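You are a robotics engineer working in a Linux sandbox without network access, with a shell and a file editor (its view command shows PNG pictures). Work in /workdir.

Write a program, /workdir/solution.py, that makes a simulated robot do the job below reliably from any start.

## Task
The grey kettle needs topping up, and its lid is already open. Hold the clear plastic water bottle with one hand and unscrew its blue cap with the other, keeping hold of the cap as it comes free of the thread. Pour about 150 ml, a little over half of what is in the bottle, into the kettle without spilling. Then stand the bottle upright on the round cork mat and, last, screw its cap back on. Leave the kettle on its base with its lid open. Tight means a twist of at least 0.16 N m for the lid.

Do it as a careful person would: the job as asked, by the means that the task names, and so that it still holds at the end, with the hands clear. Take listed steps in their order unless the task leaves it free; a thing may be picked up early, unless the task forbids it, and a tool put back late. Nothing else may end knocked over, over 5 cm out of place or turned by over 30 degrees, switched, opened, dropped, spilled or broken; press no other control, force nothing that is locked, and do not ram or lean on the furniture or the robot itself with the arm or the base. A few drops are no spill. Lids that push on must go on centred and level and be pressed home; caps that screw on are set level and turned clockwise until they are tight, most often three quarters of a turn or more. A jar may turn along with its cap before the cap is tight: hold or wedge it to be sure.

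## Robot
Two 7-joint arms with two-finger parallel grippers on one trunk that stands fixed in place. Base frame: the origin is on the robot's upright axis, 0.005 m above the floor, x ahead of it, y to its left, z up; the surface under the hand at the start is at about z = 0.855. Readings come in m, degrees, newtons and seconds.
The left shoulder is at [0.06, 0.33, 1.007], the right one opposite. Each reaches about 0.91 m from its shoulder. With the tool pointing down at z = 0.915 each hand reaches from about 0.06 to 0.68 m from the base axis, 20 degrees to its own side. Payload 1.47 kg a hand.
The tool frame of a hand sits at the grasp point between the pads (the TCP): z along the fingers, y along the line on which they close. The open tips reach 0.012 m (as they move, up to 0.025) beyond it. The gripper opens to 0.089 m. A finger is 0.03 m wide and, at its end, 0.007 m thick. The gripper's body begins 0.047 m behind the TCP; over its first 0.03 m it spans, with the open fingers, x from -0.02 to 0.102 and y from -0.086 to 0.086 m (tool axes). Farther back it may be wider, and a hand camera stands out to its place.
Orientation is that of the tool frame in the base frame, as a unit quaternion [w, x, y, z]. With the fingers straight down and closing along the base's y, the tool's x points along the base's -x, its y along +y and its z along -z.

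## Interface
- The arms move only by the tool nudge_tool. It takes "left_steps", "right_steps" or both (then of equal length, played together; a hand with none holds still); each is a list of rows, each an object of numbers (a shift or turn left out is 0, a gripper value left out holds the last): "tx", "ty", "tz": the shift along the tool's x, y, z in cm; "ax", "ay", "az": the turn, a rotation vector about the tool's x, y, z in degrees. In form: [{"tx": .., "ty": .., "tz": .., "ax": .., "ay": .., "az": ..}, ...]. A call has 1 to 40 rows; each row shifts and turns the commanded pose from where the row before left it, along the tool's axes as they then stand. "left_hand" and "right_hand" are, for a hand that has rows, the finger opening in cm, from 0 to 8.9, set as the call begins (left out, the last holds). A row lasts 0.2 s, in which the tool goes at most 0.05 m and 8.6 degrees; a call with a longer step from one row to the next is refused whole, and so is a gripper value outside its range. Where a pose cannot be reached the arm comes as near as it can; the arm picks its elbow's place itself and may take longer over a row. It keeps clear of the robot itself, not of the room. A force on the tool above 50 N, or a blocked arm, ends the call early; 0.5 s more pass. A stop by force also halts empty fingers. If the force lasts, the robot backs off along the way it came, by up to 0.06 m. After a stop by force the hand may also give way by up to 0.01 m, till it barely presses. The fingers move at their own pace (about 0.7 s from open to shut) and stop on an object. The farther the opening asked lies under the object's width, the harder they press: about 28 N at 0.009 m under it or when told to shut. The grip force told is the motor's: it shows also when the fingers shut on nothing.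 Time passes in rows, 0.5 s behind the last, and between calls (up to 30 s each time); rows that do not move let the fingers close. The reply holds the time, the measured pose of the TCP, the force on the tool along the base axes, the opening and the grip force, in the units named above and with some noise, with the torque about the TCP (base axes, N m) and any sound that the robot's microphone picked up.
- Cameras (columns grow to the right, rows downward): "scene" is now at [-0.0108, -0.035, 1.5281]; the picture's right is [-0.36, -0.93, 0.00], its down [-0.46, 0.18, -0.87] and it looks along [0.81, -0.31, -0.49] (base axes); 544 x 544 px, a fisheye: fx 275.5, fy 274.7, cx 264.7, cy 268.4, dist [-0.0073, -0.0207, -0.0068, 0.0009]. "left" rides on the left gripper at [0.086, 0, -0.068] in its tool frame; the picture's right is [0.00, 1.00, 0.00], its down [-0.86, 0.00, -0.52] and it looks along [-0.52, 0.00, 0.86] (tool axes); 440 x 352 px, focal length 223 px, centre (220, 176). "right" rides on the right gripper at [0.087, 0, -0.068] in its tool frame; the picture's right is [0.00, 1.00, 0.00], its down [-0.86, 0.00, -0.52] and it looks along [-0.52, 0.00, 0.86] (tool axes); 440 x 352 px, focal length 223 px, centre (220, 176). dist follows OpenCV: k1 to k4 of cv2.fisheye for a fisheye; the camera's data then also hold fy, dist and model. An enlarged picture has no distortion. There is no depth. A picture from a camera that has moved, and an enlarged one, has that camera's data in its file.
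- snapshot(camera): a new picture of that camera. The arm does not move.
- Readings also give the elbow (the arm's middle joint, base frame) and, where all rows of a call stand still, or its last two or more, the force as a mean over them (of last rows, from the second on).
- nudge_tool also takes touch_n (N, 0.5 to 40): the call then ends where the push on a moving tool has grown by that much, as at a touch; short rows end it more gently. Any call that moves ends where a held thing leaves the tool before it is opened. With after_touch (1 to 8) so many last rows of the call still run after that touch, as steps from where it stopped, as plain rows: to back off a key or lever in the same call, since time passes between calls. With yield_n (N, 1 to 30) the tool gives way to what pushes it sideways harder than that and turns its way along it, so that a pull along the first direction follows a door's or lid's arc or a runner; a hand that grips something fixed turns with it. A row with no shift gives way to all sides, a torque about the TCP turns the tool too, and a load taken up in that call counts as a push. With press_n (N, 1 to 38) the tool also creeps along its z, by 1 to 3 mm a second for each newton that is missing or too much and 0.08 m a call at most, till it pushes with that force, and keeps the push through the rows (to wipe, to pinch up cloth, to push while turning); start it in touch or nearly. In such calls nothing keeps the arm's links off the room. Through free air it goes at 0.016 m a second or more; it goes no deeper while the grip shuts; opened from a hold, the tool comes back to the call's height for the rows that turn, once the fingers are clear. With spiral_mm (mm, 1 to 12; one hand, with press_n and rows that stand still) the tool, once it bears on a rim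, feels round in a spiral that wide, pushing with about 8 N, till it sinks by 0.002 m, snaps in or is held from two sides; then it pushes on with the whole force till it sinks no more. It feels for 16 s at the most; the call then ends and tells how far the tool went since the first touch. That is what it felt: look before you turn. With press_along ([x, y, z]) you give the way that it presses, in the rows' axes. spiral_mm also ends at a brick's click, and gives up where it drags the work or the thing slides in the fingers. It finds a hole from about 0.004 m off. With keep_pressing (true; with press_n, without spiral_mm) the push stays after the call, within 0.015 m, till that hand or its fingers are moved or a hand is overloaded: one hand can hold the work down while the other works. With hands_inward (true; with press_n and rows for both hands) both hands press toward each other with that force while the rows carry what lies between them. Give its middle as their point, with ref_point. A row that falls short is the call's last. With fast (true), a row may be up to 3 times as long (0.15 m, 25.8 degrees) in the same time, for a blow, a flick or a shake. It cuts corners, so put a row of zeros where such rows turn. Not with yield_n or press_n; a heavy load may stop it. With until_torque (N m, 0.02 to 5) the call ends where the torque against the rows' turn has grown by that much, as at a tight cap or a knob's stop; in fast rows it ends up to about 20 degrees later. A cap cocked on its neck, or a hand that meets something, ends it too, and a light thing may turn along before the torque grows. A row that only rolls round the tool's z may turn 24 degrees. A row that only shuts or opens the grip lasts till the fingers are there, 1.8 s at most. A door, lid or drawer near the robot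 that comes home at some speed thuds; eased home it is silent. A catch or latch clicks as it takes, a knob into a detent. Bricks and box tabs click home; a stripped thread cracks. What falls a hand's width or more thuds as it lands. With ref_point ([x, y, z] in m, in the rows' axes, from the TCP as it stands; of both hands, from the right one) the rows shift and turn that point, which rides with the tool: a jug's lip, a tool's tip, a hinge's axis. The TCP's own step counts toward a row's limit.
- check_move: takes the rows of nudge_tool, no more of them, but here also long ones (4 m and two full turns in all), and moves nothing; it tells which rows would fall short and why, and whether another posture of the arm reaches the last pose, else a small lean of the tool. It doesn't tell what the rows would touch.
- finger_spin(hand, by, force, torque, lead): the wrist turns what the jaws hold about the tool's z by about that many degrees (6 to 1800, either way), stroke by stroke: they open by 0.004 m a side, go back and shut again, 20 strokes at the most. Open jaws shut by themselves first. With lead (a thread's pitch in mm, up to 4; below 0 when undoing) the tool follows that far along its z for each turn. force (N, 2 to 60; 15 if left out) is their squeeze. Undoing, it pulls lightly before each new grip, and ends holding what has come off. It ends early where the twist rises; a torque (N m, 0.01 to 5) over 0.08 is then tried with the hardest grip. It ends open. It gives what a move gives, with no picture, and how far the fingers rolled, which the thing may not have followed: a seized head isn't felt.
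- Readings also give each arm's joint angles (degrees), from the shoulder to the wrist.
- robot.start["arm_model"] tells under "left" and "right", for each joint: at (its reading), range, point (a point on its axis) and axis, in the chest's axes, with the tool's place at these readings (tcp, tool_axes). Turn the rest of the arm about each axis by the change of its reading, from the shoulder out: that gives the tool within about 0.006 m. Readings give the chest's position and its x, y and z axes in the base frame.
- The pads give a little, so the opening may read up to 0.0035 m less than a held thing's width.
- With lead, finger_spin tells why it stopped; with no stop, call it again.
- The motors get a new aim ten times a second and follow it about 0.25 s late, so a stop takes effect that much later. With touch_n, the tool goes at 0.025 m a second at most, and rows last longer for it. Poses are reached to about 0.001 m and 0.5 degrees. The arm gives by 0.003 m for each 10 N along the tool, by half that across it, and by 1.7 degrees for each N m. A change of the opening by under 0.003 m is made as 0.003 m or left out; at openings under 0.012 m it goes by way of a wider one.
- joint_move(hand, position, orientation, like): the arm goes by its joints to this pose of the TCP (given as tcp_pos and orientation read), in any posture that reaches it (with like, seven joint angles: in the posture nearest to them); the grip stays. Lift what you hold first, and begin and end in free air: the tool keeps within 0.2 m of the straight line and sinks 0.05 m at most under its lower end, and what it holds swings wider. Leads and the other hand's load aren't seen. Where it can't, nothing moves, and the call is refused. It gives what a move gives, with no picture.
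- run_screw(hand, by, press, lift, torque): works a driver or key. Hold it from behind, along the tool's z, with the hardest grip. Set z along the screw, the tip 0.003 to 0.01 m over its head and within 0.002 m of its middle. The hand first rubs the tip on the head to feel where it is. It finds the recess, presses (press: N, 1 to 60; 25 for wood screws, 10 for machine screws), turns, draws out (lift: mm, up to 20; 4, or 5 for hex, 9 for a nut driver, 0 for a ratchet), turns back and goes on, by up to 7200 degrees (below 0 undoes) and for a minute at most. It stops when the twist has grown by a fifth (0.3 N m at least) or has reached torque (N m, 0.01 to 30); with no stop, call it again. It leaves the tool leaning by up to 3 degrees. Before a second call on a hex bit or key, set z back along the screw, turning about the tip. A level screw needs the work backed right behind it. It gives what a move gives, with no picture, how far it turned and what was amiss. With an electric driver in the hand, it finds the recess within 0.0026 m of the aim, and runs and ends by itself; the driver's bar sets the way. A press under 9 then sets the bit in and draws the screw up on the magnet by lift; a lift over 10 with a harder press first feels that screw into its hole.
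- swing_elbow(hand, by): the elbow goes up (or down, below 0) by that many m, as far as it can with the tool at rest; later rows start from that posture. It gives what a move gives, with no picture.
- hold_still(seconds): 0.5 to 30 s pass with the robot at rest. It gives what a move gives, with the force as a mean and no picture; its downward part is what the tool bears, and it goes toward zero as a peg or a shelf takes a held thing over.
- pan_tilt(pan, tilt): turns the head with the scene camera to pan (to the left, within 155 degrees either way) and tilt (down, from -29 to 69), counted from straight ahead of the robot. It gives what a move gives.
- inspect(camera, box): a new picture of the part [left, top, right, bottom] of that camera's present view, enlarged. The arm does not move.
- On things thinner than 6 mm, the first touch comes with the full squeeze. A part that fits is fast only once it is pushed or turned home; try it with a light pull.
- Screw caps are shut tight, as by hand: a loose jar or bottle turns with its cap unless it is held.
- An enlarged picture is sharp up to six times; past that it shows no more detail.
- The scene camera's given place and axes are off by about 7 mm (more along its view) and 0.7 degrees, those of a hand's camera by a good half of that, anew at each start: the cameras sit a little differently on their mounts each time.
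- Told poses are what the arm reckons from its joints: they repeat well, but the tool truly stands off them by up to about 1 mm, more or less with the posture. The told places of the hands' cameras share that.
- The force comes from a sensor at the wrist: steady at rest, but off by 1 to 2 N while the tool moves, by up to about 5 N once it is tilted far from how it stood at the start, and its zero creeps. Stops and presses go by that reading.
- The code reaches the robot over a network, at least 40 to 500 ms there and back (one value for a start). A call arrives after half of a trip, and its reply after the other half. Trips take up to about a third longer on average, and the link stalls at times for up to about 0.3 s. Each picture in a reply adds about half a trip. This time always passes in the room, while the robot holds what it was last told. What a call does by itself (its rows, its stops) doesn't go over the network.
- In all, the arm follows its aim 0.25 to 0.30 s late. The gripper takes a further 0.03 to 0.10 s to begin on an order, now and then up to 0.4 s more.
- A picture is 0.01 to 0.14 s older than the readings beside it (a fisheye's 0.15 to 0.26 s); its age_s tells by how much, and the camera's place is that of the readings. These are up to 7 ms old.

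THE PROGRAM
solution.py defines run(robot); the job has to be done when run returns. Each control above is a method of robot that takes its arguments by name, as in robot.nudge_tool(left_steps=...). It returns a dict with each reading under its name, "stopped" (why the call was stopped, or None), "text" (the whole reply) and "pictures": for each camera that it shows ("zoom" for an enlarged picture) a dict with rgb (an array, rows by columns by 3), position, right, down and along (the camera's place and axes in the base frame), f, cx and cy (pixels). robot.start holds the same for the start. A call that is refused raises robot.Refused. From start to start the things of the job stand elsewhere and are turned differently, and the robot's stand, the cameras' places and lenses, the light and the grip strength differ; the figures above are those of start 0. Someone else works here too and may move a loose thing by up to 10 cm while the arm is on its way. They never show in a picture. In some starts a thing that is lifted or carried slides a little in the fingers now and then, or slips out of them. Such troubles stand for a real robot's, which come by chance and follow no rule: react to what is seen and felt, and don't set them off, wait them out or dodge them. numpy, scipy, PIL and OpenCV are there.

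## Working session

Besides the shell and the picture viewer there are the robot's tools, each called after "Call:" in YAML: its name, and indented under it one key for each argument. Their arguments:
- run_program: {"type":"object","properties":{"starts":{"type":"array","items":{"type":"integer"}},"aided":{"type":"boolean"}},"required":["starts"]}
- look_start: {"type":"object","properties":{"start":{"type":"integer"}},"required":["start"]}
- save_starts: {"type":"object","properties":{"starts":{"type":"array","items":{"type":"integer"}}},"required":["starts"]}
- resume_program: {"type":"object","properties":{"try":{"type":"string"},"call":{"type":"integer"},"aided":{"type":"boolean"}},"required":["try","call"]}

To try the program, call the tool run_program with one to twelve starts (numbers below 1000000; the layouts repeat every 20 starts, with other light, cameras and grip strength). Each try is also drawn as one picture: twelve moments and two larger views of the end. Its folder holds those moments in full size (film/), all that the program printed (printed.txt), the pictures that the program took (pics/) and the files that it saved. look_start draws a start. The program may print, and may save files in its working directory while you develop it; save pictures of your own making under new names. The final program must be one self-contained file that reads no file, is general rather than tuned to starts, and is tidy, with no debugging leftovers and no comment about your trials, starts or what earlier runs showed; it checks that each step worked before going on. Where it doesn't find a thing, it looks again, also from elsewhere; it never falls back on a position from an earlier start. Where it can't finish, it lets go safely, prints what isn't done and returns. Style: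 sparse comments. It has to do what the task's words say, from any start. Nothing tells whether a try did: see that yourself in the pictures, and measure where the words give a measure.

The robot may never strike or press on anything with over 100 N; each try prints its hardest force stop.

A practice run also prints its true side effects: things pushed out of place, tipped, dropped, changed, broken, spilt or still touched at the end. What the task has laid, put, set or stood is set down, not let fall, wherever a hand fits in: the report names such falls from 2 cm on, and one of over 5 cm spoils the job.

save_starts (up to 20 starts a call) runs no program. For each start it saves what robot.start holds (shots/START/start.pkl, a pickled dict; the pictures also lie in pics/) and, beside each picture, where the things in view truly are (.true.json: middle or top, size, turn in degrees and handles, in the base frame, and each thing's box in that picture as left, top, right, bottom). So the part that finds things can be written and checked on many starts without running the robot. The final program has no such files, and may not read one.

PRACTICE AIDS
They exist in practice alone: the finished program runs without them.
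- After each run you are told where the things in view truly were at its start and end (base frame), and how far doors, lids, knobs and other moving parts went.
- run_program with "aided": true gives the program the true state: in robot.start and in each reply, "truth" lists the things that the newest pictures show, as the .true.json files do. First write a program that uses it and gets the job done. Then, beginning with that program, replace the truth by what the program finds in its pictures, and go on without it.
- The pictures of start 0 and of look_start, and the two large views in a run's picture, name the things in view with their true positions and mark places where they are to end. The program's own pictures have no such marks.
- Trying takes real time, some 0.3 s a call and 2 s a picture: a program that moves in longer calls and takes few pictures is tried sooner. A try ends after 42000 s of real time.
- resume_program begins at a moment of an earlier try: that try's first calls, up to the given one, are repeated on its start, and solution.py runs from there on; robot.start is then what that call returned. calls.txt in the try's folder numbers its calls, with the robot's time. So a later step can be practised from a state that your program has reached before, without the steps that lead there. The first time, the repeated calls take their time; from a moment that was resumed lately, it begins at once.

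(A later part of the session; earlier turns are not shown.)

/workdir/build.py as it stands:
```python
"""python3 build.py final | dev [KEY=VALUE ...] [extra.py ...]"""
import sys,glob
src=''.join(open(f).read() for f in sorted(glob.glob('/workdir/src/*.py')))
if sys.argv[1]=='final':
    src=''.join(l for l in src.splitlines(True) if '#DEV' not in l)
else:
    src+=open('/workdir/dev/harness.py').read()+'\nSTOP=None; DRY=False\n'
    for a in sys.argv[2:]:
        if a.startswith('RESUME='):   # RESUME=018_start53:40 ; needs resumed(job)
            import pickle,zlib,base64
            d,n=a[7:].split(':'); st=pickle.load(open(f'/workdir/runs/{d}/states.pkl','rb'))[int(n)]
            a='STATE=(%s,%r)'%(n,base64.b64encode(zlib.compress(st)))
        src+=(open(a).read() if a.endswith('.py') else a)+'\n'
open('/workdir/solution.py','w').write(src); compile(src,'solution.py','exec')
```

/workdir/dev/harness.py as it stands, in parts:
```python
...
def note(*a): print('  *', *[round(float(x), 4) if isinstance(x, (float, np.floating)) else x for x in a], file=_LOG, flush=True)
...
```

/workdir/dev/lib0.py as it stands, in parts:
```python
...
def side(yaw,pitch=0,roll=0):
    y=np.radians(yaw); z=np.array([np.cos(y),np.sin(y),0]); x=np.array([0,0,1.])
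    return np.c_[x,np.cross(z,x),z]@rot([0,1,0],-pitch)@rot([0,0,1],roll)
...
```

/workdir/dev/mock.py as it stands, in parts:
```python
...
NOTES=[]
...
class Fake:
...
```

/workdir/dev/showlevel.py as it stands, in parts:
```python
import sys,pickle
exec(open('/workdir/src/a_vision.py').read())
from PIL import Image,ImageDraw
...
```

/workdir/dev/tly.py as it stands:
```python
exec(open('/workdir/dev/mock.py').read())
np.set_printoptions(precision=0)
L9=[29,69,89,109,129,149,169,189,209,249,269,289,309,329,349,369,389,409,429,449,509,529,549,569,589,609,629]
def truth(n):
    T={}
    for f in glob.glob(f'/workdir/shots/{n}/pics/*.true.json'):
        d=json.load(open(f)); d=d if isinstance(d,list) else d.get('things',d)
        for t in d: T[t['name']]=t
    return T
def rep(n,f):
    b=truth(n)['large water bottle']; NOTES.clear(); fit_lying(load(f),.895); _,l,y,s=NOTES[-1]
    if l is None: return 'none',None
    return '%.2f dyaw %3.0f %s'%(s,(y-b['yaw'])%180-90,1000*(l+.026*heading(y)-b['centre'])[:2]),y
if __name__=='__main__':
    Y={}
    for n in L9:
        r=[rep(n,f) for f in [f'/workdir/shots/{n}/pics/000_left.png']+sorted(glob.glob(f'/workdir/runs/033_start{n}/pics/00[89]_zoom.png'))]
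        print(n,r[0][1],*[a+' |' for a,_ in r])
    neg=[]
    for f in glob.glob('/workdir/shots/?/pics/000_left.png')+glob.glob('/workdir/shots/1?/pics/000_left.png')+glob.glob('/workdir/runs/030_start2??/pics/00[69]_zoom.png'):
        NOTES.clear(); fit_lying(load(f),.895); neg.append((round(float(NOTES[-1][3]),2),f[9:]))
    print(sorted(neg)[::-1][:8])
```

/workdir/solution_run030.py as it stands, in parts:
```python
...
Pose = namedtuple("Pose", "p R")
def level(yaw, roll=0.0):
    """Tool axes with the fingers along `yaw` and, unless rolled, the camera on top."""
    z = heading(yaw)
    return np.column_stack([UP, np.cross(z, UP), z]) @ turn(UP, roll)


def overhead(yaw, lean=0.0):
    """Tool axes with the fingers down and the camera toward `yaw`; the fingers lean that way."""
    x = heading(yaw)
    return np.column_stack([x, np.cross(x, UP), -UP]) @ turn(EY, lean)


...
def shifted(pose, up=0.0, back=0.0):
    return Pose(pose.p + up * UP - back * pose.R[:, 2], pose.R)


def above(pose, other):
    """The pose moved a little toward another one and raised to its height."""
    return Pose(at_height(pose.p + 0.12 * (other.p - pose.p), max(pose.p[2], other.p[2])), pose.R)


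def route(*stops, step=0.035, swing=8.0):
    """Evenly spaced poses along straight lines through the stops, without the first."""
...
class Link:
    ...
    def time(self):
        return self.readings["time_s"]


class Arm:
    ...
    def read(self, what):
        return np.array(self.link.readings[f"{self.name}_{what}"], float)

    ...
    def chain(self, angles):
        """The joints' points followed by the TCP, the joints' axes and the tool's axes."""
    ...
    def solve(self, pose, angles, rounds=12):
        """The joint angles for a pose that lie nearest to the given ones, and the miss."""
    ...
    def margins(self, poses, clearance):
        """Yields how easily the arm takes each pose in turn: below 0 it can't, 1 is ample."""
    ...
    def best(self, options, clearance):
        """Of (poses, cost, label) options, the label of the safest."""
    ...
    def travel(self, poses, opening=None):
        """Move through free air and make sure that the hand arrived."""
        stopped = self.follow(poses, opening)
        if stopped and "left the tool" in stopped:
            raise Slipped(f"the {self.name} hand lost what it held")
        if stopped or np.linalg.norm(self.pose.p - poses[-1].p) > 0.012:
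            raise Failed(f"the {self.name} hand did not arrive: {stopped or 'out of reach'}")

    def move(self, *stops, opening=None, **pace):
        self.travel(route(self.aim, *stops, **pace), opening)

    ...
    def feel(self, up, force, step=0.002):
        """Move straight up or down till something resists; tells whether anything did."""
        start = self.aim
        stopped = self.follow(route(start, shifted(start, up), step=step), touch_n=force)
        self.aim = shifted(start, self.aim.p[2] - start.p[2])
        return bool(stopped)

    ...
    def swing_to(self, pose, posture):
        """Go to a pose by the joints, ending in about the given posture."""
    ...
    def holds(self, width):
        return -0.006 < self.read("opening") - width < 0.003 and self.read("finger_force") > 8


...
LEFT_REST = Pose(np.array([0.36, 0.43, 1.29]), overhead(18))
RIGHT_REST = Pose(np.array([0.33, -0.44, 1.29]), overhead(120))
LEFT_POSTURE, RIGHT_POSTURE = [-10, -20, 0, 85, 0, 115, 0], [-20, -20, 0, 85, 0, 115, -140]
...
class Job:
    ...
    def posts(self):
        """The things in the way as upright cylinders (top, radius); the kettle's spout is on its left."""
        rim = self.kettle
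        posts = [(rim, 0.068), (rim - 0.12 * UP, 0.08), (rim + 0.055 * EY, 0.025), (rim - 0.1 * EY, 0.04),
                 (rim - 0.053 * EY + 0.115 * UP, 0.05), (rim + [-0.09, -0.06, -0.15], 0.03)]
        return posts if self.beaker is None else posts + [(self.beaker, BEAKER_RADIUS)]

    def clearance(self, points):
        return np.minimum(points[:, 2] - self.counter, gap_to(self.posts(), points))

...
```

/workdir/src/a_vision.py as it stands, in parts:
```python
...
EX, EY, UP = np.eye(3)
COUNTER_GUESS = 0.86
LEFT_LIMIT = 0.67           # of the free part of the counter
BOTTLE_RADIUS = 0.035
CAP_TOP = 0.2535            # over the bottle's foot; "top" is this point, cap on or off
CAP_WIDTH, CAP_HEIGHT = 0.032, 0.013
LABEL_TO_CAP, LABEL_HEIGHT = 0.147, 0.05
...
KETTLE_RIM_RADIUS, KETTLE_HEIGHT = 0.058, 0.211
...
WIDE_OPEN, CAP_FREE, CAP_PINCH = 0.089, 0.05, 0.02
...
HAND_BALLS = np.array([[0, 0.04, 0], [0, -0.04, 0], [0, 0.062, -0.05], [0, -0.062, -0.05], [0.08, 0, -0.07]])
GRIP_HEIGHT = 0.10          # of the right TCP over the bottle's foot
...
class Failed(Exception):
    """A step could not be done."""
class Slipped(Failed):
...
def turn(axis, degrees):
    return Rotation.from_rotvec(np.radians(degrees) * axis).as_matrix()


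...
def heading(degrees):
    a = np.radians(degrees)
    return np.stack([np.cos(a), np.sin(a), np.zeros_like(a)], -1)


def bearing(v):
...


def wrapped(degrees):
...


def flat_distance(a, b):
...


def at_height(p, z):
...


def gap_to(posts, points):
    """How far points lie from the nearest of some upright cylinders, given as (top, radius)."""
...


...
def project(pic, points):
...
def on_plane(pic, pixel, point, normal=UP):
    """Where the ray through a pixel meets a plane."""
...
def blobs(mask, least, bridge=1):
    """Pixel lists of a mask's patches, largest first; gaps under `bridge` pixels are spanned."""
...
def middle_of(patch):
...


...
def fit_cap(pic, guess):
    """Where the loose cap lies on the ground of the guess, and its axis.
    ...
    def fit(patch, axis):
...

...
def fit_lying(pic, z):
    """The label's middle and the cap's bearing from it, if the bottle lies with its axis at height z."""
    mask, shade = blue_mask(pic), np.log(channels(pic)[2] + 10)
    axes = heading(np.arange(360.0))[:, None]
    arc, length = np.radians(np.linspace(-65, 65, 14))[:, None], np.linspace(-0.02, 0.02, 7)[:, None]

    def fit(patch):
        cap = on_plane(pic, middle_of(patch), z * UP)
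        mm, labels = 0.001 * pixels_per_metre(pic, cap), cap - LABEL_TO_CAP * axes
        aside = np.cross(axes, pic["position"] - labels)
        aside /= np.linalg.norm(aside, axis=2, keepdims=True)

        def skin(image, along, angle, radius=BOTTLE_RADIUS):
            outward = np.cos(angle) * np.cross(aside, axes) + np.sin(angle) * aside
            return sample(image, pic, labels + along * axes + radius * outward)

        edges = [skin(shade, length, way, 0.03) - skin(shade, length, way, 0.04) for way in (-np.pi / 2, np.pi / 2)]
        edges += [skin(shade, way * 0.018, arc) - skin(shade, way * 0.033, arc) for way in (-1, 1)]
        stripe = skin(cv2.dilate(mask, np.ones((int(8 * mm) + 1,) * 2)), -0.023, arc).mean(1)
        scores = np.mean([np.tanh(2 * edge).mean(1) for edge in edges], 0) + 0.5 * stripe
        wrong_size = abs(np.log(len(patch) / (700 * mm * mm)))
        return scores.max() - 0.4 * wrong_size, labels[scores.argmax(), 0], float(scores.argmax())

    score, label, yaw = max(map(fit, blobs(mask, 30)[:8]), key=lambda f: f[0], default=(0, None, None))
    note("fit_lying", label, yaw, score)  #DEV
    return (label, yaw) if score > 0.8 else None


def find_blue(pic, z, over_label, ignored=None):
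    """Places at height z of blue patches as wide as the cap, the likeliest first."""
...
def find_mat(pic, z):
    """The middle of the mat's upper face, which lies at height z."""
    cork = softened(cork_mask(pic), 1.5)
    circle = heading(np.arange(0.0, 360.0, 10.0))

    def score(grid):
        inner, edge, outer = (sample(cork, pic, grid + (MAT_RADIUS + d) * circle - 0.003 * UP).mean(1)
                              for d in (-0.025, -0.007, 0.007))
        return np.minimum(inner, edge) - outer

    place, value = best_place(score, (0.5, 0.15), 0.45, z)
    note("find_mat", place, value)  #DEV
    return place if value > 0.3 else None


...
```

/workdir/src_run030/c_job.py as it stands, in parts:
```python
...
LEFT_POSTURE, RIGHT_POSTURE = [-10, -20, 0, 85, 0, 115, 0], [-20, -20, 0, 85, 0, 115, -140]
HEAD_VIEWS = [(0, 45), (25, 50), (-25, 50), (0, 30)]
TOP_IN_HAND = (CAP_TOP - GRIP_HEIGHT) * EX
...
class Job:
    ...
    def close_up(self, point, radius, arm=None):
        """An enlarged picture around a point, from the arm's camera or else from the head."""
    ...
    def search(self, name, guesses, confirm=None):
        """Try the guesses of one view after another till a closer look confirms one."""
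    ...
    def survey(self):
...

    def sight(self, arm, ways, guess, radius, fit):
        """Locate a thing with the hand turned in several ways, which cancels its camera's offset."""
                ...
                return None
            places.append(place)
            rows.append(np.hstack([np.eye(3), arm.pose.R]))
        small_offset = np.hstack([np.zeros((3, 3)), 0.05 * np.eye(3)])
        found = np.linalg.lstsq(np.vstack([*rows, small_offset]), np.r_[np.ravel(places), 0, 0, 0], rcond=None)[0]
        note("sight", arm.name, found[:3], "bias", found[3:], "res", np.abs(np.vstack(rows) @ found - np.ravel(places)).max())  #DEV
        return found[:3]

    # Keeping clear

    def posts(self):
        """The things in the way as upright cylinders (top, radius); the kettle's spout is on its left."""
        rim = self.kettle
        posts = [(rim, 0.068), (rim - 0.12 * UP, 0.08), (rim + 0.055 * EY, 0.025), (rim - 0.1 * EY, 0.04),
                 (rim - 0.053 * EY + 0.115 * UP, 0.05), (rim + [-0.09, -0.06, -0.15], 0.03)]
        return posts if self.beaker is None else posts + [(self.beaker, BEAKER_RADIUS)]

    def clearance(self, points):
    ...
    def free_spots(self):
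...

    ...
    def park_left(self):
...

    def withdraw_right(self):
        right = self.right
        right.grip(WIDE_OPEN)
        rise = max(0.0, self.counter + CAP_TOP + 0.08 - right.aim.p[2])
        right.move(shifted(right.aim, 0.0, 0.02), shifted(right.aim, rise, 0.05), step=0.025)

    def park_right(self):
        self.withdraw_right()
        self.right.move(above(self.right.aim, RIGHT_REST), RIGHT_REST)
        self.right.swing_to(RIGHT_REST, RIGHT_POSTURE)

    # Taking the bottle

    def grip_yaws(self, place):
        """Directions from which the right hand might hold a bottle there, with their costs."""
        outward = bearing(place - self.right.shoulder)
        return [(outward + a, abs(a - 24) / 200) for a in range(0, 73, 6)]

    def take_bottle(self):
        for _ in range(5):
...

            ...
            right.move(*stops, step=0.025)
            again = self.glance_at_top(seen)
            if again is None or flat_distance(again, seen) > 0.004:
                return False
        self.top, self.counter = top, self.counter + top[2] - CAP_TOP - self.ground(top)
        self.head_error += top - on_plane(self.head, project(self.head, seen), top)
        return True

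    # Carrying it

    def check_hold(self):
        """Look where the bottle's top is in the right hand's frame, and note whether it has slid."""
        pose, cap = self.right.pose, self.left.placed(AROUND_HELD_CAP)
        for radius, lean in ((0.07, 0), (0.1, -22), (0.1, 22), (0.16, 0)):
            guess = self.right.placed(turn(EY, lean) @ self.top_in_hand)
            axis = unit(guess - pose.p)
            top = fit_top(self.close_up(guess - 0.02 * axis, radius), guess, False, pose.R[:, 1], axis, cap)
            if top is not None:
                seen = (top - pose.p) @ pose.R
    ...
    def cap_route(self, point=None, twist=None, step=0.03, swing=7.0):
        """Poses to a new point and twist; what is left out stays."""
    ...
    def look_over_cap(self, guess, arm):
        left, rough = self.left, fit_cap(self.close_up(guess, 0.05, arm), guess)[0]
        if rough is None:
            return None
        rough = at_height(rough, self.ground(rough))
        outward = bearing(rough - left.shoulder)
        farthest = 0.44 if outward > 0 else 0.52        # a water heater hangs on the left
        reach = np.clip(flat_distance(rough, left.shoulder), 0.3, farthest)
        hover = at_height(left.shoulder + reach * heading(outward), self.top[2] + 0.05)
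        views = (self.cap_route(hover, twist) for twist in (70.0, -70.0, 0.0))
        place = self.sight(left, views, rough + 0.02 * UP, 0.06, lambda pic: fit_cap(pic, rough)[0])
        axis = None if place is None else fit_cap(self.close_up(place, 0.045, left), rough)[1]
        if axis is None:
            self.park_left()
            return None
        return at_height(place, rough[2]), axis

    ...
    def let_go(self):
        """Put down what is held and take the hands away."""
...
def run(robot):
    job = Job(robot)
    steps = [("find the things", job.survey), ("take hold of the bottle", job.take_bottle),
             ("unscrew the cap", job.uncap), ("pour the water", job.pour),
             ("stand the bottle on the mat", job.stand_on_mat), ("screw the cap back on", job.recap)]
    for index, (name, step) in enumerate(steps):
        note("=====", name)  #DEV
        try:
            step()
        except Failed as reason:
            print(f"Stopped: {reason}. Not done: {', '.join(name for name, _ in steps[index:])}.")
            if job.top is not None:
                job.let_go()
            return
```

```bash
cd /workdir && cat > dev/ly2.py <<'E'
exec(open('/workdir/dev/tly.py').read().split("if __name__")[0])
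np.set_printoptions(precision=2)
YAW={29:325,69:86,89:279,109:319,129:265,149:344,169:28,189:329,209:338,249:6,269:244,289:233,309:332,329:291,349:356,369:163,389:93,409:248,429:8,449:267,509:273,529:275,549:353,569:347,589:308,609:10,629:294}
def lying(n):
    f=Fake(n); j=f.job=Job(f); T=truth(n); j.counter=z0=T['cork trivet']['foot_top_z'][0]
    j.kettle=at_height(T['kettle']['centre'],z0+KETTLE_HEIGHT)+.031*EY; j.mat=at_height(T['cork trivet']['centre'],z0+.012); j.beaker=np.array([.81,.275,z0+.12])
    j.left.swing_to(LEFT_REST, LEFT_POSTURE); j.right.swing_to(RIGHT_REST, RIGHT_POSTURE)
    return f,j,np.array(T['large water bottle']['centre'])-.026*heading(YAW[n]),YAW[n]
def why(arm,poses,clearance):
    ms=list(arm.margins(poses,clearance)); k=int(np.argmin(np.maximum(ms,-.3))); q=arm.read('joint angles')
    for p in poses[:k+1]: q,miss=arm.solve(p,q)
    pose=poses[k]; points=arm.chain(q)[0]
    centres = np.vstack([np.linspace(points[3], points[5], 6), np.linspace(points[6], pose.p, 4)[:2],points[6] - 0.097 * pose.R[:, 2], pose.p + HAND_BALLS @ pose.R.T])
    c=clearance(centres)-np.r_[np.full(9, 0.05), np.full(len(HAND_BALLS), 0.025)]; M=np.minimum(q-arm.limits[0],arm.limits[1]-q)
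    return min(ms),'%.2f@%d/%d %s'%(min(ms),k,len(ms),'miss' if miss>.001 else 'ball%d'%c.argmin() if c.min()/.04<=ms[k]+1e-6 else 'j%d'%(M.argmin()+1))
if __name__=='__main__':
  for n in L9:
    f,j,label,yaw=lying(n); out=[]
    for arm in (j.left,j.right):
        R=[]
        for roll in (0,-20,20):
            grip=Pose(label,overhead(yaw)@turn(EX,roll))
            R.append((*why(arm,route(arm.aim,Pose(arm.aim.p,overhead(0)),shifted(grip,0,.26),grip),lambda p:np.minimum(LEFT_LIMIT-p[:,1],gap_to(j.posts(),p))),roll))
        out.append('%s %s roll %d'%(arm.name[0],*max(R)[1:]))
    print(n,label[:2],yaw,*out,sep=' | ')
  print(j.left.limits)
E
python3 dev/ly2.py
```

```text
29 | [0.49 0.05] | 325 | l 1.00@0/24 j6 roll 0 | r 1.00@0/39 j7 roll 0
69 | [0.85 0.05] | 86 | l -42.38@17/28 miss roll -20 | r -80.55@29/43 miss roll -20
89 | [0.4 0.3] | 279 | l 1.00@0/22 j6 roll 0 | r -9.87@36/45 miss roll 20
109 | [0.46 0.06] | 319 | l 1.00@0/25 j6 roll 20 | r 1.00@0/39 j7 roll 0
129 | [0.63 0.36] | 265 | l 1.00@0/24 j6 roll 20 | r -153.10@33/48 miss roll 20
149 | [0.43 0.01] | 344 | l 1.00@0/27 j6 roll 20 | r 1.00@0/37 j7 roll 0
169 | [ 0.59 -0.01] | 28 | l -0.33@23/24 ball11 roll -20 | r -16.31@26/38 ball9 roll 20
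189 | [0.52 0.41] | 329 | l 1.00@0/17 j6 roll 20 | r -64.31@34/46 miss roll 20
209 | [0.42 0.02] | 338 | l 1.00@0/26 j6 roll 20 | r 1.00@0/38 j7 roll 0
249 | [ 0.52 -0.36] | 6 | l -39.51@21/32 miss roll -20 | r 1.00@0/31 j7 roll 20
269 | [ 0.39 -0.16] | 244 | l 1.00@0/28 j6 roll 20 | r 0.97@37/38 ball12 roll 0
289 | [ 0.51 -0.08] | 233 | l -0.33@26/27 ball10 roll 20 | r -0.33@38/39 ball10 roll 20
309 | [0.42 0.23] | 332 | l 1.00@0/20 j6 roll 20 | r 1.00@0/41 j7 roll 20
329 | [0.64 0.25] | 291 | l 1.00@0/21 j6 roll 20 | r -31.89@34/44 miss roll 20
349 | [ 0.59 -0.  ] | 356 | l -0.15@23/24 ball9 roll -20 | r -1.26@27/37 ball11 roll 20
369 | [ 0.76 -0.05] | 163 | l -136.81@11/32 miss roll 20 | r -28.39@29/44 ball9 roll -20
389 | [ 0.5  -0.08] | 93 | l 0.07@26/27 ball11 roll -20 | r 0.07@34/35 ball11 roll -20
409 | [0.43 0.31] | 248 | l 1.00@0/26 j6 roll 20 | r -100.25@34/46 miss roll 20
429 | [ 0.57 -0.01] | 8 | l -0.26@23/24 ball9 roll -20 | r -1.35@26/36 ball11 roll 20
449 | [0.55 0.41] | 267 | l 1.00@0/23 j6 roll 20 | r -154.33@34/49 miss roll 20
509 | [0.61 0.22] | 273 | l 1.00@0/23 j6 roll 20 | r -29.70@33/43 miss roll 20
529 | [0.46 0.34] | 275 | l 1.00@0/22 j6 roll 20 | r -61.49@35/46 miss roll 20
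549 | [ 0.36 -0.02] | 353 | l 1.00@0/25 j6 roll 0 | r 1.00@0/39 j7 roll -20
569 | [0.52 0.09] | 347 | l 1.00@0/23 j6 roll 0 | r 0.99@33/38 ball13 roll 20
589 | [0.67 0.35] | 308 | l 1.00@0/20 j6 roll 20 | r -102.38@32/46 miss roll 20
609 | [ 0.64 -0.  ] | 10 | l -0.36@24/25 ball11 roll -20 | r -7.96@26/38 ball9 roll 20
629 | [0.5  0.18] | 294 | l 1.00@0/21 j6 roll 20 | r 1.00@0/41 j7 roll 20
[[-175. -116. -175.   -3. -175.  -95. -175.]
 [ 175.  118.  175.  181.  175.  178.  175.]]
```

```bash
cd /workdir && python3 - <<'E'
s=open('src/a_vision.py').read()
s=s.replace('''if the bottle lies with its axis at height z."""''','''if the bottle lies with its axis near height z."""''')
s=s.replace('''    def fit(patch):
        cap = on_plane(pic, middle_of(patch), z * UP)
''','''    def fit(patch, height):
        cap = on_plane(pic, middle_of(patch), height * UP)
''')
s=s.replace('''    score, label, yaw = max(map(fit, blobs(mask, 30)[:8]), key=lambda f: f[0], default=(0, None, None))
    note("fit_lying", label, yaw, score)  #DEV
    return (label, yaw) if score > 0.8 else None
''','''    fits = [fit(patch, z + error) for patch in blobs(mask, 30)[:8] for error in (-0.015, 0.0, 0.015, 0.03)]
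    score, label, yaw = max(fits, key=lambda f: f[0], default=(0, None, None))
    note("fit_lying", label, yaw, score)  #DEV
    return (on_plane(pic, project(pic, label), z * UP), yaw) if score > 0.55 else (None, None)
''')
s=s.replace("return place if value > 0.3 else None","return place if value > 0.24 else None")
open('src/a_vision.py','w').write(s)

s=open('src/c_job.py').read()
s=s.replace('''    # Carrying it

''','''    # Standing it up if it lies on its side

    def get_bottle(self):
        for attempt in range(5):
            try:
                return self.take_bottle()
            except Failed as reason:
                print(f"Looking for a bottle on its side, as {reason}.")
                self.park_right()
                self.right_bottle()
        raise Failed("the bottle does not stay upright")

    def look_over_bottle(self, guess, arm):
        label, yaw = fit_lying(self.close_up(guess, 0.25, arm), guess[2])
        if label is None:
            return None
        middle = label + 0.5 * LABEL_TO_CAP * heading(yaw)
        views = (self.cap_route(self.lookout(middle), twist) for twist in (90.0, -90.0))
        label = self.sight(self.left, views, middle, 0.16, lambda pic: fit_lying(pic, guess[2])[0])
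        if label is None:
            return self.park_left()
        return label, yaw

    def reach_down(self, place, yaw, lean):
        """The left hand's way to over a place on the lying bottle, and its pose round it."""
        grip = Pose(place, overhead(yaw, lean))
        turning = self.cap_route(twist=wrapped(yaw - bearing(place - self.left.shoulder)), swing=16.0)
        return turning + route(turning[-1], shifted(grip, 0.2)), grip

    def grip_lying(self, grips):
        """Take the safest of some (place, yaw, lean) grips by feel; false if something is in the way."""
        left, ways = self.left, [self.reach_down(*grip) for grip in grips]
        try:
            way, grip = left.best([(way + route(way[-1], grip), 0.25, (way, grip)) for way, grip in ways],
                                  lambda points: gap_to(self.posts(), points))
        except Failed:
            return False
        note("grip lying", grip.p, left.record)  #DEV
        left.travel(way, WIDE_OPEN)
        left.feel(-0.235, 3.0, step=0.005)
        if left.pose.p[2] < grip.p[2] + 0.016:
            left.move(shifted(left.aim, 0.011))
            left.grip(CAP_PINCH)
            if left.read("opening") > CAP_PINCH + 0.003:
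                return True
        self.release_lying(way[-1].p[2])
        return False

    # Carrying it

''')
open('/tmp/draft.py','w').write(s)
E
cat > dev/ly3.py <<'E'
exec(open('/workdir/dev/ly2.py').read().split("if __name__=='__main__':\n  for")[0])
for n in L9:
    f,j,label,yaw=lying(n); left=j.left; out=[]
    room=lambda p:gap_to(j.posts(),p)
    def down(place,y,lean):
        grip=Pose(place,overhead(y,lean)); t=j.cap_route(twist=wrapped(y-bearing(place-left.shoulder)),swing=16.)
        return t+route(t[-1],shifted(grip,.2),grip)
    w=down(label,yaw,0); m,txt=why(left,w,room); out.append(txt)
    if m>0:
        left.travel(w); lifted=shifted(left.aim,.11); R=[]
        for spot in j.free_spots():
            for a in (-40,-20,0,20):
                goal=Pose(spot+GRIP_HEIGHT*UP,level(bearing(spot-left.shoulder)+a))
                poses=route(lifted,shifted(goal,.045),goal,shifted(goal,0,.02),shifted(goal,.235,.05))
                m,txt=why(left,poses,j.clearance); R.append((round(m,2),-flat_distance(spot,label),txt,tuple(spot[:2].round(2).tolist()),a))
        R.sort(reverse=True); out+=[r[2:] for r in R[:2]]+['ok %d/%d'%(sum(r[0]>.3 for r in R),len(R))]
    else:
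        for nm,p,y in (('foot',label-.072*heading(yaw),yaw),('cap',label+.147*heading(yaw),yaw+180)):
            for lean in (0,30,50): out.append('%s%d %s'%(nm,lean,why(left,down(p,y,lean),room)[1]))
    print(n,label[:2],yaw,*out,sep=' | ')
E
python3 dev/ly3.py
```

```text
29 | [0.49 0.05] | 325 | 1.00@0/20 j6 | ('1.00@0/23 j4', (0.5, 0.03), -40) | ('1.00@0/23 j4', (0.4, -0.07), -40) | ok 9/28
69 | [0.85 0.05] | 86 | -163.65@18/33 miss | foot0 -173.44@18/34 miss | foot30 -224.30@17/34 miss | foot50 -250.67@16/34 miss | cap0 -140.08@16/30 miss | cap30 -128.26@16/30 miss | cap50 -124.48@17/30 miss
89 | [0.4 0.3] | 279 | 1.00@0/19 j6 | ('1.00@0/22 j4', (0.4, 0.03), -40) | ('1.00@0/22 j4', (0.5, 0.03), -40) | ok 7/28
109 | [0.46 0.06] | 319 | 1.00@0/20 j6 | ('1.00@0/22 j4', (0.5, 0.03), -40) | ('1.00@0/23 j4', (0.4, 0.03), -40) | ok 8/28
129 | [0.63 0.36] | 265 | 1.00@0/24 j6 | ('1.00@0/23 j7', (0.5, 0.33), -40) | ('1.00@0/24 j7', (0.5, 0.43), -40) | ok 10/28
149 | [0.43 0.01] | 344 | 1.00@0/23 j6 | ('1.00@0/22 j4', (0.5, 0.03), 20) | ('0.97@7/24 j4', (0.4, -0.07), -40) | ok 7/28
169 | [ 0.59 -0.01] | 28 | -0.85@22/27 ball11 | foot0 -0.63@24/28 ball11 | foot30 -0.21@27/28 ball11 | foot50 -0.17@26/28 ball9 | cap0 -59.34@22/32 miss | cap30 -131.53@19/32 miss | cap50 -173.87@17/32 miss
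189 | [0.52 0.41] | 329 | 1.00@0/18 j6 | ('1.00@0/22 j4', (0.5, 0.43), -40) | ('1.00@0/22 j4', (0.5, 0.33), -40) | ok 8/28
209 | [0.42 0.02] | 338 | 1.00@0/23 j6 | ('1.00@0/24 j4', (0.4, -0.07), -40) | ('0.94@15/24 j7', (0.4, 0.03), -40) | ok 7/28
249 | [ 0.52 -0.36] | 6 | -152.71@21/35 miss | foot0 -125.92@23/36 miss | foot30 -78.82@25/36 miss | foot50 -53.56@27/36 miss | cap0 -215.77@22/40 miss | cap30 -287.26@20/40 miss | cap50 -328.12@19/40 miss
269 | [ 0.39 -0.16] | 244 | 0.97@28/29 ball12 | ('1.00@0/22 j4', (0.4, -0.07), -40) | ('1.00@0/22 j4', (0.4, 0.03), -40) | ok 8/28
289 | [ 0.51 -0.08] | 233 | -0.80@25/30 ball12 | foot0 -0.75@23/28 ball12 | foot30 -0.34@23/28 ball12 | foot50 -0.27@26/28 ball10 | cap0 -8.93@26/33 miss | cap30 -43.75@24/33 miss | cap50 -56.82@24/33 miss
309 | [0.42 0.23] | 332 | 1.00@0/16 j6 | ('1.00@0/23 j4', (0.4, 0.03), -40) | ('1.00@0/23 j4', (0.5, 0.03), -40) | ok 5/24
329 | [0.64 0.25] | 291 | 1.00@0/23 j6 | ('1.00@0/22 j4', (0.5, 0.33), -40) | ('1.00@0/23 j4', (0.5, 0.43), -40) | ok 10/28
349 | [ 0.59 -0.  ] | 356 | -0.69@20/25 ball11 | foot0 0.66@23/24 ball11 | foot30 0.96@22/24 ball9 | foot50 0.96@22/24 ball9 | cap0 -96.23@23/35 miss | cap30 -196.80@19/35 miss | cap50 -265.35@17/35 miss
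369 | [ 0.76 -0.05] | 163 | -129.79@23/37 miss | foot0 -188.33@22/39 miss | foot30 -299.63@19/39 miss | foot50 -364.58@18/39 miss | cap0 -14.93@17/24 miss | cap30 -0.52@18/24 ball9 | cap50 -0.47@18/24 ball9
389 | [ 0.5  -0.08] | 93 | -0.39@32/33 ball11 | foot0 -13.37@27/34 miss | foot30 -96.68@23/34 miss | foot50 -136.04@21/34 miss | cap0 1.00@0/24 j6 | cap30 1.00@0/24 j6 | cap50 1.00@0/24 j6
409 | [0.43 0.31] | 248 | 1.00@0/21 j6 | ('1.00@0/22 j4', (0.4, 0.03), -40) | ('1.00@0/22 j4', (0.5, 0.03), -40) | ok 9/28
429 | [ 0.57 -0.01] | 8 | -0.80@21/26 ball11 | foot0 0.55@24/25 ball11 | foot30 0.85@23/25 ball9 | foot50 0.85@23/25 ball9 | cap0 -73.36@23/34 miss | cap30 -162.82@19/34 miss | cap50 -218.75@18/34 miss
449 | [0.55 0.41] | 267 | 1.00@0/22 j6 | ('1.00@0/24 j7', (0.5, 0.43), -40) | ('1.00@0/23 j7', (0.5, 0.33), -40) | ok 9/28
509 | [0.61 0.22] | 273 | 1.00@0/23 j6 | ('1.00@0/23 j4', (0.5, 0.33), -40) | ('1.00@0/22 j4', (0.5, 0.03), -40) | ok 9/28
529 | [0.46 0.34] | 275 | 1.00@0/20 j6 | ('1.00@0/23 j4', (0.5, 0.33), -40) | ('1.00@0/22 j4', (0.5, 0.03), -40) | ok 8/28
549 | [ 0.36 -0.02] | 353 | 1.00@0/24 j6 | ('1.00@0/22 j4', (0.5, 0.03), 20) | ('0.70@14/22 ball5', (0.4, -0.07), 20) | ok 4/28
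569 | [0.52 0.09] | 347 | 1.00@0/21 j6 | ('1.00@0/24 j4', (0.5, 0.03), -40) | ('1.00@0/25 j4', (0.4, -0.07), -40) | ok 6/24
589 | [0.67 0.35] | 308 | 0.71@21/22 ball13 | ('1.00@0/22 j4', (0.5, 0.33), -40) | ('1.00@0/22 j4', (0.5, 0.43), -40) | ok 12/36
609 | [ 0.64 -0.  ] | 10 | -25.32@18/26 miss | foot0 -0.75@21/26 ball11 | foot30 -0.40@24/26 ball9 | foot50 -0.33@24/26 ball9 | cap0 -117.81@22/35 miss | cap30 -196.06@18/35 miss | cap50 -263.25@17/35 miss
629 | [0.5  0.18] | 294 | 1.00@0/20 j6 | ('1.00@0/22 j4', (0.5, 0.03), -40) | ('1.00@0/22 j4', (0.4, 0.03), -40) | ok 8/28
```

```bash
cd /workdir && python3 - <<'E'
s=open('src/c_job.py').read()
s=s.replace('''    # Carrying it

''','''    # Standing it up if it lies on its side

    def get_bottle(self):
        for _ in range(3):
            try:
                return self.take_bottle()
            except Failed:
                print("Looking whether the bottle lies on its side.")
                self.retire(self.right)
                self.stand_up()
        self.take_bottle()

    def stand_up(self):
        for _ in range(5):
            label, yaw = self.search("bottle", lambda pic: find_blue(pic, self.counter + BOTTLE_RADIUS, False),
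                                     self.look_over_bottle)
            if self.grip_lying([(label, yaw, 0)], 0.005):
                return self.turn_upright()
            ends = [(label - 0.075 * heading(yaw), yaw), (label + LABEL_TO_CAP * heading(yaw), yaw + 180)]
            if self.grip_lying([(*end, lean) for end in ends for lean in (-12, 0, 25, 50)], -0.02):
                self.drag_clear(label)
        raise Failed("the lying bottle could not be gripped")

    def look_over_bottle(self, guess, arm):
        label, yaw = fit_lying(self.close_up(guess, 0.25, arm), guess[2])
        if label is None:
            return None
        self.top, middle = at_height(label, self.counter + CAP_TOP), label + 0.5 * LABEL_TO_CAP * heading(yaw)
        label = self.sight(self.left, self.lookouts(middle, 90.0, -90.0), middle, 0.16,
                           lambda pic: fit_lying(pic, guess[2])[0])
        return self.park_left() if label is None else (label, yaw)

    def grip_lying(self, grips, gap):
        """Feel down into the safest (place, yaw, lean) grip; false if the left hand finds no room or no bottle."""
        left, start = self.left, self.left.aim

        def option(place, yaw, lean):
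            grip = Pose(place, overhead(yaw, lean))
            way = self.cap_route(twist=wrapped(yaw - bearing(place - left.shoulder)), swing=16.0)
            way += route(way[-1], shifted(grip, 0.1, 0.06))
            return way + route(way[-1], shifted(grip, 0.05), grip), 0.3, (way, grip)

        try:
            way, grip = left.best([option(*grip) for grip in grips], lambda p: gap_to(self.posts(), p) - gap)
        except Failed:
            return False
        note("grip lying", grip.p, grip.R[:, 2], left.record)  #DEV
        left.travel(way, WIDE_OPEN)
        left.follow(route(left.aim, shifted(grip, 0.05), shifted(grip, -0.035), step=0.004), touch_n=3.0)
        if left.pose.p[2] < grip.p[2] + 0.016:
            left.move(shifted(left.aim, 0.011))
            left.grip(CAP_PINCH)
            if left.read("opening") > CAP_PINCH + 0.003:
                return True
        left.grip(WIDE_OPEN)
        left.travel(route(left.aim, way[-1]) + [*way[-2::-1], start])
        return False

    def drag_clear(self, label):
        left = self.left
        spot = min(self.free_spots(), key=lambda p: flat_distance(p, label) - gap_to(self.posts(), p[None])[0] / 2)
        left.follow(route(left.aim, Pose(left.aim.p + at_height(spot - label, 0), left.aim.R), step=0.005), touch_n=8.0)
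        self.withdraw(left)
        self.park_left()

    def turn_upright(self):
        left = self.left

        def option(spot, turning):
            goal = Pose(spot + GRIP_HEIGHT * UP, level(bearing(spot - left.shoulder) + turning))
            way = route(left.aim, shifted(left.aim, 0.11), shifted(goal, 0.045), step=0.02, swing=6.0)
            tops = np.array([p + R @ TOP_IN_HAND for p, R in way])
            cost = abs(spot[1]) + 20 * np.maximum(0.08 - gap_to(self.posts(), tops), 0).mean()
            return way + route(way[-1], goal, shifted(goal, 0.24, 0.05)), cost, way

        left.follow(left.best([option(spot, a) for spot in self.free_spots() for a in (-55, -40, -25, 20)],
                              lambda p: self.clearance(p + 0.015 * UP)))
        note("upright", left.aim.p, left.record)  #DEV
        if left.holds(2 * BOTTLE_RADIUS):
            left.feel(-0.15, 2.5, step=0.003)
        self.top = at_height(left.pose.p, self.top[2])
        self.retire(left)

    # Carrying it

''')
old=s[s.index("    def withdraw_right(self):"):s.index("    # Taking the bottle")]
s=s.replace(old,'''    def withdraw(self, arm):
        arm.grip(WIDE_OPEN)
        rise = max(0.0, self.counter + CAP_TOP + 0.08 - arm.aim.p[2])
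        arm.move(shifted(arm.aim, 0.0, 0.02), shifted(arm.aim, rise, 0.05), step=0.025)

    def retire(self, arm):
        rest, posture = (LEFT_REST, LEFT_POSTURE) if arm is self.left else (RIGHT_REST, RIGHT_POSTURE)
        self.withdraw(arm)
        arm.move(above(arm.aim, rest), rest)
        arm.swing_to(rest, posture)

''')
s=s.replace("self.withdraw_right()","self.withdraw(self.right)").replace("self.park_right()","self.retire(self.right)")
old=s[s.index("        outward = bearing(rough - left.shoulder)\n"):s.index("        axis = None if place is None")]
s=s.replace(old,'''        place = self.sight(left, self.lookouts(rough, 70.0, -70.0, 0.0), rough + 0.02 * UP, 0.06,
                           lambda pic: fit_cap(pic, rough)[0])
''')
s=s.replace('''    # Keeping clear
''','''    def lookouts(self, place, *twists):
        """Ways for the left hand to look down at a place on the counter, one for each twist."""
        shoulder = self.left.shoulder
        outward = bearing(place - shoulder)
        farthest = 0.44 if outward > 0 else 0.52        # a water heater hangs on the left
        hover = shoulder + np.clip(flat_distance(place, shoulder), 0.3, farthest) * heading(outward)
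        return (self.cap_route(at_height(hover, self.top[2] + 0.05), twist) for twist in twists)

    # Keeping clear
''')
s=s.replace('("take hold of the bottle", job.take_bottle)','("take hold of the bottle", job.get_bottle)')
open('src/c_job.py','w').write(s)
E
grep -n "park_right\|withdraw_right" dev/*.py | head
cat > dev/ly4.py <<'E'
exec(open('/workdir/dev/ly2.py').read().split("if __name__=='__main__':\n  for")[0])
for n in L9:
    f,j,label,yaw=lying(n); left=j.left; S=dict(l=label); NOTES.clear(); t=time.time()
    j.close_up=lambda *a,**k:None; globals().update(fit_lying=lambda p,z:(S['l'],yaw))
    def sight(arm,poses,guess,radius,fit):
        for p in poses: arm.travel(p)
        return fit(None) if arm is left else guess
    j.sight=sight; j.search=lambda name,g,c:c(S['l'],None); left.holds=j.right.holds=lambda w:True
    fol=left.follow
    def follow(poses,opening=None,**o):
        if o.get('touch_n')==3: poses=poses[:-6]
        if o.get('touch_n')==8: S['l']=S['l']+poses[-1].p-left.aim.p; note('drag',S['l'][:2])
        return fol(poses,opening,**o)
    left.follow=follow; left.feel=lambda *a,**k:left.move(shifted(left.aim,-.045))
    j.find_bottle=lambda:j.top; j.glance_at_top=lambda g:g; j.head_camera=f.start['pictures']['scene']
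    try: j.stand_up(); j.take_bottle(); res='ok'
    except Failed as e: res=str(e)
    Q=np.array(f.qs['left']); M=np.minimum(Q-left.limits[0],left.limits[1]-Q)
    print(n,label[:2],yaw,res,'lim %.0f j%d'%(M.min(),M.min(0).argmin()+1),*['%s %s %.2f;'%(a[0],a[1][:2] if a[0]!='plan grip' else '',a[-1] if a[0]!='drag' else 0) for a in NOTES][:7],'%.1fs'%(time.time()-t))
E
python3 dev/ly4.py; python3 dev/tly.py | cut -c1-250 | awk '{print $1,$3,$5}' | tr '\n' ';'
```

```text
dev/p4.py:7:        j.park_left(); j.park_right(); q=j.right.read('joint angles').round()
29 [0.49 0.05] 325 ok lim 24 j7 grip lying [0.49 0.05] 0.70; upright [0.4  0.03] 0.32; plan grip  0.94; 0.5s
69 [0.85 0.05] 86 the lying bottle could not be gripped lim 59 j6 0.5s
89 [0.4 0.3] 279 ok lim 25 j7 grip lying [0.4 0.3] 0.70; upright [0.4  0.03] 0.97; plan grip  0.98; 0.2s
109 [0.46 0.06] 319 ok lim 24 j7 grip lying [0.46 0.06] 0.70; upright [0.4  0.03] 0.49; plan grip  0.96; 0.3s
129 [0.63 0.36] 265 ok lim 25 j7 grip lying [0.63 0.36] 0.70; upright [0.4  0.03] 0.97; plan grip  0.97; 0.2s
149 [0.43 0.01] 344 ok lim 23 j7 grip lying [0.43 0.01] 0.70; upright [0.4  0.03] 0.53; plan grip  0.92; 0.5s
169 [ 0.59 -0.01] 28 ok lim 24 j7 grip lying [ 0.52 -0.04] 0.07; drag [0.5  0.03] 0.00; grip lying [0.5  0.03] 0.53; upright [0.4  0.03] 0.97; plan grip  0.94; 0.6s
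189 [0.52 0.41] 329 ok lim 25 j7 grip lying [0.52 0.41] 0.70; upright [0.4  0.03] 0.97; plan grip  0.98; 0.2s
209 [0.42 0.02] 338 ok lim 23 j7 grip lying [0.42 0.02] 0.70; upright [0.4  0.03] 0.61; plan grip  0.92; 0.5s
249 [ 0.52 -0.36] 6 the lying bottle could not be gripped lim 59 j6 0.5s
269 [ 0.39 -0.16] 244 ok lim 15 j3 grip lying [ 0.39 -0.16] 0.55; upright [0.5  0.03] 0.97; plan grip  0.70; 0.8s
289 [ 0.51 -0.08] 233 the lying bottle could not be gripped lim -38 j4 grip lying [ 0.42 -0.2 ] 0.70; drag [ 0.4  -0.07] 0.00; 0.2s
309 [0.42 0.23] 332 ok lim 25 j7 grip lying [0.42 0.23] 0.70; upright [0.4  0.03] 0.97; plan grip  0.98; 0.3s
329 [0.64 0.25] 291 ok lim 24 j7 grip lying [0.64 0.25] 0.67; upright [0.4  0.03] 0.97; plan grip  0.96; 0.3s
349 [ 0.59 -0.  ] 356 ok lim 22 j4 grip lying [0.52 0.01] 0.70; drag [0.5  0.03] 0.00; grip lying [0.5  0.03] 0.70; upright [0.5  0.03] 0.86; plan grip  0.65; 0.8s
369 [ 0.76 -0.05] 163 the lying bottle could not be gripped lim -75 j7 grip lying [ 0.62 -0.01] -0.27; drag [0.5  0.03] 0.00; 0.5s
389 [ 0.5  -0.08] 93 ok lim 10 j4 grip lying [0.49 0.07] 0.70; drag [ 0.4  -0.07] 0.00; grip lying [ 0.4  -0.07] 0.70; upright [0.5  0.33] 0.06; plan grip  0.97; 0.9s
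409 [0.43 0.31] 248 ok lim 25 j7 grip lying [0.43 0.31] 0.70; upright [0.4  0.03] 0.97; plan grip  0.97; 0.3s
429 [ 0.57 -0.01] 8 ok lim 21 j7 grip lying [ 0.5  -0.02] 0.70; drag [0.5  0.03] 0.00; grip lying [0.5  0.03] 0.70; upright [0.5  0.03] 0.86; plan grip  0.64; 0.9s
449 [0.55 0.41] 267 ok lim 25 j7 grip lying [0.55 0.41] 0.70; upright [0.4  0.03] 0.97; plan grip  0.97; 0.3s
509 [0.61 0.22] 273 ok lim 24 j7 grip lying [0.61 0.22] 0.70; upright [0.4  0.03] 0.97; plan grip  0.96; 0.3s
529 [0.46 0.34] 275 ok lim 25 j7 grip lying [0.46 0.34] 0.70; upright [0.4  0.03] 0.97; plan grip  0.98; 0.3s
549 [ 0.36 -0.02] 353 ok lim 24 j7 grip lying [ 0.36 -0.02] 0.70; upright [0.4  0.03] 0.92; plan grip  0.95; 0.4s
569 [0.52 0.09] 347 ok lim 22 j4 grip lying [0.52 0.09] 0.70; upright [0.5  0.03] 0.97; plan grip  0.65; 0.7s
589 [0.67 0.35] 308 ok lim 24 j7 grip lying [0.67 0.35] 0.29; upright [0.4  0.03] 0.51; plan grip  0.96; 0.4s
609 [ 0.64 -0.  ] 10 ok lim 22 j4 grip lying [ 0.56 -0.02] -0.10; drag [0.4  0.03] 0.00; grip lying [0.4  0.03] 0.70; upright [0.4  0.03] 0.97; plan grip  0.94; 0.6s
629 [0.5  0.18] 294 ok lim 24 j7 grip lying [0.5  0.18] 0.70; upright [0.4  0.03] 0.97; plan grip  0.96; 0.4s
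29 0.86 1;69 0.75 -4;89 1.27 0;109 0.94 -1;129 1.11 0;149 0.81 0;169 0.92 0;189 0.94 -1;209 0.71 -1;249 0.94 0;269 1.01 0;289 1.10 -1;309 0.59 -1;329 0.96 -1;349 0.43 1;369 0.75 0;389 1.07 -2;409 1.00 1;429 0.71 1;449 0.80 -1;509 0.82 -2;529 1.12 0;549 1.06 1;569 0.83 1;589 1.03 0;609 0.75 -1;629 0.89 1;[(0.83, (0.8, (0.75,;
```

```bash
cd /workdir && python3 - <<'E'
s=open('src/c_job.py').read()
old=s[s.index("            if self.grip_lying([(label, yaw, 0)], 0.005):"):s.index("    def look_over_bottle")]
s=s.replace(old,'''            way = self.plan_descent([(label, yaw, 0)], 0.005)
            if way and self.grip_lying(way):
                return self.turn_upright()
            self.drag_clear(label, yaw)
        raise Failed("the lying bottle could not be gripped")

''')
old=s[s.index("    def grip_lying(self, grips, gap):"):s.index("    def turn_upright")]
s=s.replace(old,'''    def plan_descent(self, grips, gap):
        """The left hand's safest way to just over one of some (place, yaw, lean) grips, if there is any."""
        def option(place, yaw, lean):
            grip = Pose(place, overhead(yaw, lean))
            way = self.cap_route(twist=wrapped(yaw - bearing(place - self.left.shoulder)), swing=16.0)
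            way += route(way[-1], shifted(grip, 0.1, 0.06), shifted(grip, 0.05), shifted(grip, 0.02))
            return way + [grip], 0.25, way

        try:
            return self.left.best([option(*grip) for grip in grips], lambda p: gap_to(self.posts(), p) - gap)
        except Failed:
            return None

    def grip_lying(self, way):
        """Go down till the palm feels the bottle and grip it, or else come back up."""
        left = self.left
        note("grip lying", way[-1].p, way[-1].R[:, 2], left.record)  #DEV
        if not left.follow(way, WIDE_OPEN, touch_n=4.0) and left.feel(-0.06, 3.0):
            left.move(shifted(left.aim, 0.011))
            left.grip(CAP_PINCH)
            if left.holds(2 * BOTTLE_RADIUS) or left.holds(CAP_WIDTH):
                return True
        self.back_up(way)
        return False

    def back_up(self, way):
        left = self.left
        left.grip(WIDE_OPEN)
        raised = shifted(left.aim, max(0.0, way[-1].p[2] + 0.05 - left.aim.p[2]))
        left.move(raised, *[pose for pose in way[::-1] if pose.p[2] > raised.p[2]])

    def drag_clear(self, label, yaw):
        """Pull the lying bottle by one end toward the front of the counter."""
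        left = self.left
        ends = [(label - 0.075 * heading(yaw), yaw), (label + LABEL_TO_CAP * heading(yaw), yaw + 180)]
        way = self.plan_descent([(*end, lean) for end in ends for lean in (-12, 0, 25, 50)], -0.02)
        if not way:
            raise Failed("the bottle lies out of the left hand's reach")
        if self.grip_lying(way):
            goal = Pose(left.aim.p + 0.1 * heading(bearing(COUNTER_FRONT - label)), left.aim.R)
            left.follow(route(left.aim, goal, step=0.005), touch_n=8.0)
            self.back_up(way)

''')
s=s.replace("HEAD_VIEWS = [","COUNTER_FRONT = np.array([0.37, 0.1, COUNTER_GUESS])\nHEAD_VIEWS = [",1)
open('src/c_job.py','w').write(s)
s=open('dev/ly4.py').read()
s=s.replace("        if o.get('touch_n')==3: poses=poses[:-6]\n","").replace("left.feel=lambda *a,**k:left.move(shifted(left.aim,-.045))","left.feel=lambda d,*a,**k:left.move(shifted(left.aim,-.045 if d<-.1 else -.031)) or True")
open('dev/ly4.py','w').write(s)
E
python3 dev/ly4.py | grep -v "0.97; plan grip  0.9[4-8]; 0.[23]s" | sed 's/grip lying/g/g;s/plan grip/pg/'
cat > dev/ly5.py <<'E'
def _run(robot):
    job = Job(robot); job.survey()
    try: job.stand_up(); job.take_bottle()
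    except Failed as e: print('FAILED', e); job.let_go()
E
python3 build.py dev DRY=True dev/ly5.py
```

```text
29 [0.49 0.05] 325 ok lim 24 j7 g [0.49 0.05] 0.75; upright [0.4  0.03] 0.33; pg  0.94; 0.5s
69 [0.85 0.05] 86 the bottle lies out of the left hand's reach lim 59 j6 0.1s
109 [0.46 0.06] 319 ok lim 24 j7 g [0.46 0.06] 0.75; upright [0.4  0.03] 0.49; pg  0.96; 0.3s
149 [0.43 0.01] 344 ok lim 23 j7 g [0.43 0.01] 0.75; upright [0.4  0.03] 0.53; pg  0.92; 0.5s
169 [ 0.59 -0.01] 28 ok lim 24 j7 g [ 0.52 -0.04] 0.12; drag [0.5  0.04] 0.00; g [0.5  0.04] 0.73; upright [0.4  0.03] 0.97; pg  0.94; 0.5s
209 [0.42 0.02] 338 ok lim 23 j7 g [0.42 0.02] 0.75; upright [0.4  0.03] 0.61; pg  0.92; 0.5s
249 [ 0.52 -0.36] 6 the bottle lies out of the left hand's reach lim 59 j6 0.1s
269 [ 0.39 -0.16] 244 ok lim 15 j3 g [ 0.39 -0.16] 0.60; upright [0.5  0.03] 0.97; pg  0.70; 0.7s
289 [ 0.51 -0.08] 233 ok lim 21 j2 g [ 0.42 -0.2 ] 0.75; drag [0.45 0.  ] 0.00; g [0.45 0.  ] 0.75; upright [0.4  0.03] 0.97; pg  0.99; 0.3s
349 [ 0.59 -0.  ] 356 ok lim 21 j7 g [0.52 0.01] 0.75; drag [0.5  0.04] 0.00; g [0.5  0.04] 0.75; upright [0.5  0.03] 0.77; pg  0.65; 0.8s
369 [ 0.76 -0.05] 163 ok lim 14 j1 g [ 0.62 -0.01] -0.22; drag [ 0.67 -0.02] 0.00; g [0.53 0.03] 0.75; drag [0.58 0.02] 0.00; g [0.58 0.02] -0.13; upright [0.4  0.03] 0.45; pg  0.91; 0.6s
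389 [ 0.5  -0.08] 93 ok lim -81 j5 g [0.49 0.07] 0.75; drag [0.44 0.01] 0.00; g [0.44 0.01] 0.75; upright [0.5  0.03] 0.15; pg  0.67; 1.1s
429 [ 0.57 -0.01] 8 ok lim 23 j7 g [ 0.5  -0.02] 0.75; drag [0.48 0.04] 0.00; g [0.48 0.04] 0.75; upright [0.4  0.03] 0.89; pg  0.93; 0.6s
549 [ 0.36 -0.02] 353 ok lim 24 j7 g [ 0.36 -0.02] 0.75; upright [0.4  0.03] 0.92; pg  0.95; 0.4s
569 [0.52 0.09] 347 ok lim 22 j4 g [0.52 0.09] 0.75; upright [0.5  0.03] 0.97; pg  0.65; 0.7s
589 [0.67 0.35] 308 ok lim 24 j7 g [0.67 0.35] 0.34; upright [0.4  0.03] 0.51; pg  0.96; 0.3s
609 [ 0.64 -0.  ] 10 ok lim 19 j7 g [ 0.56 -0.02] -0.05; drag [0.54 0.03] 0.00; g [0.54 0.03] 0.11; upright [0.4  0.03] 0.58; pg  0.94; 0.6s
```

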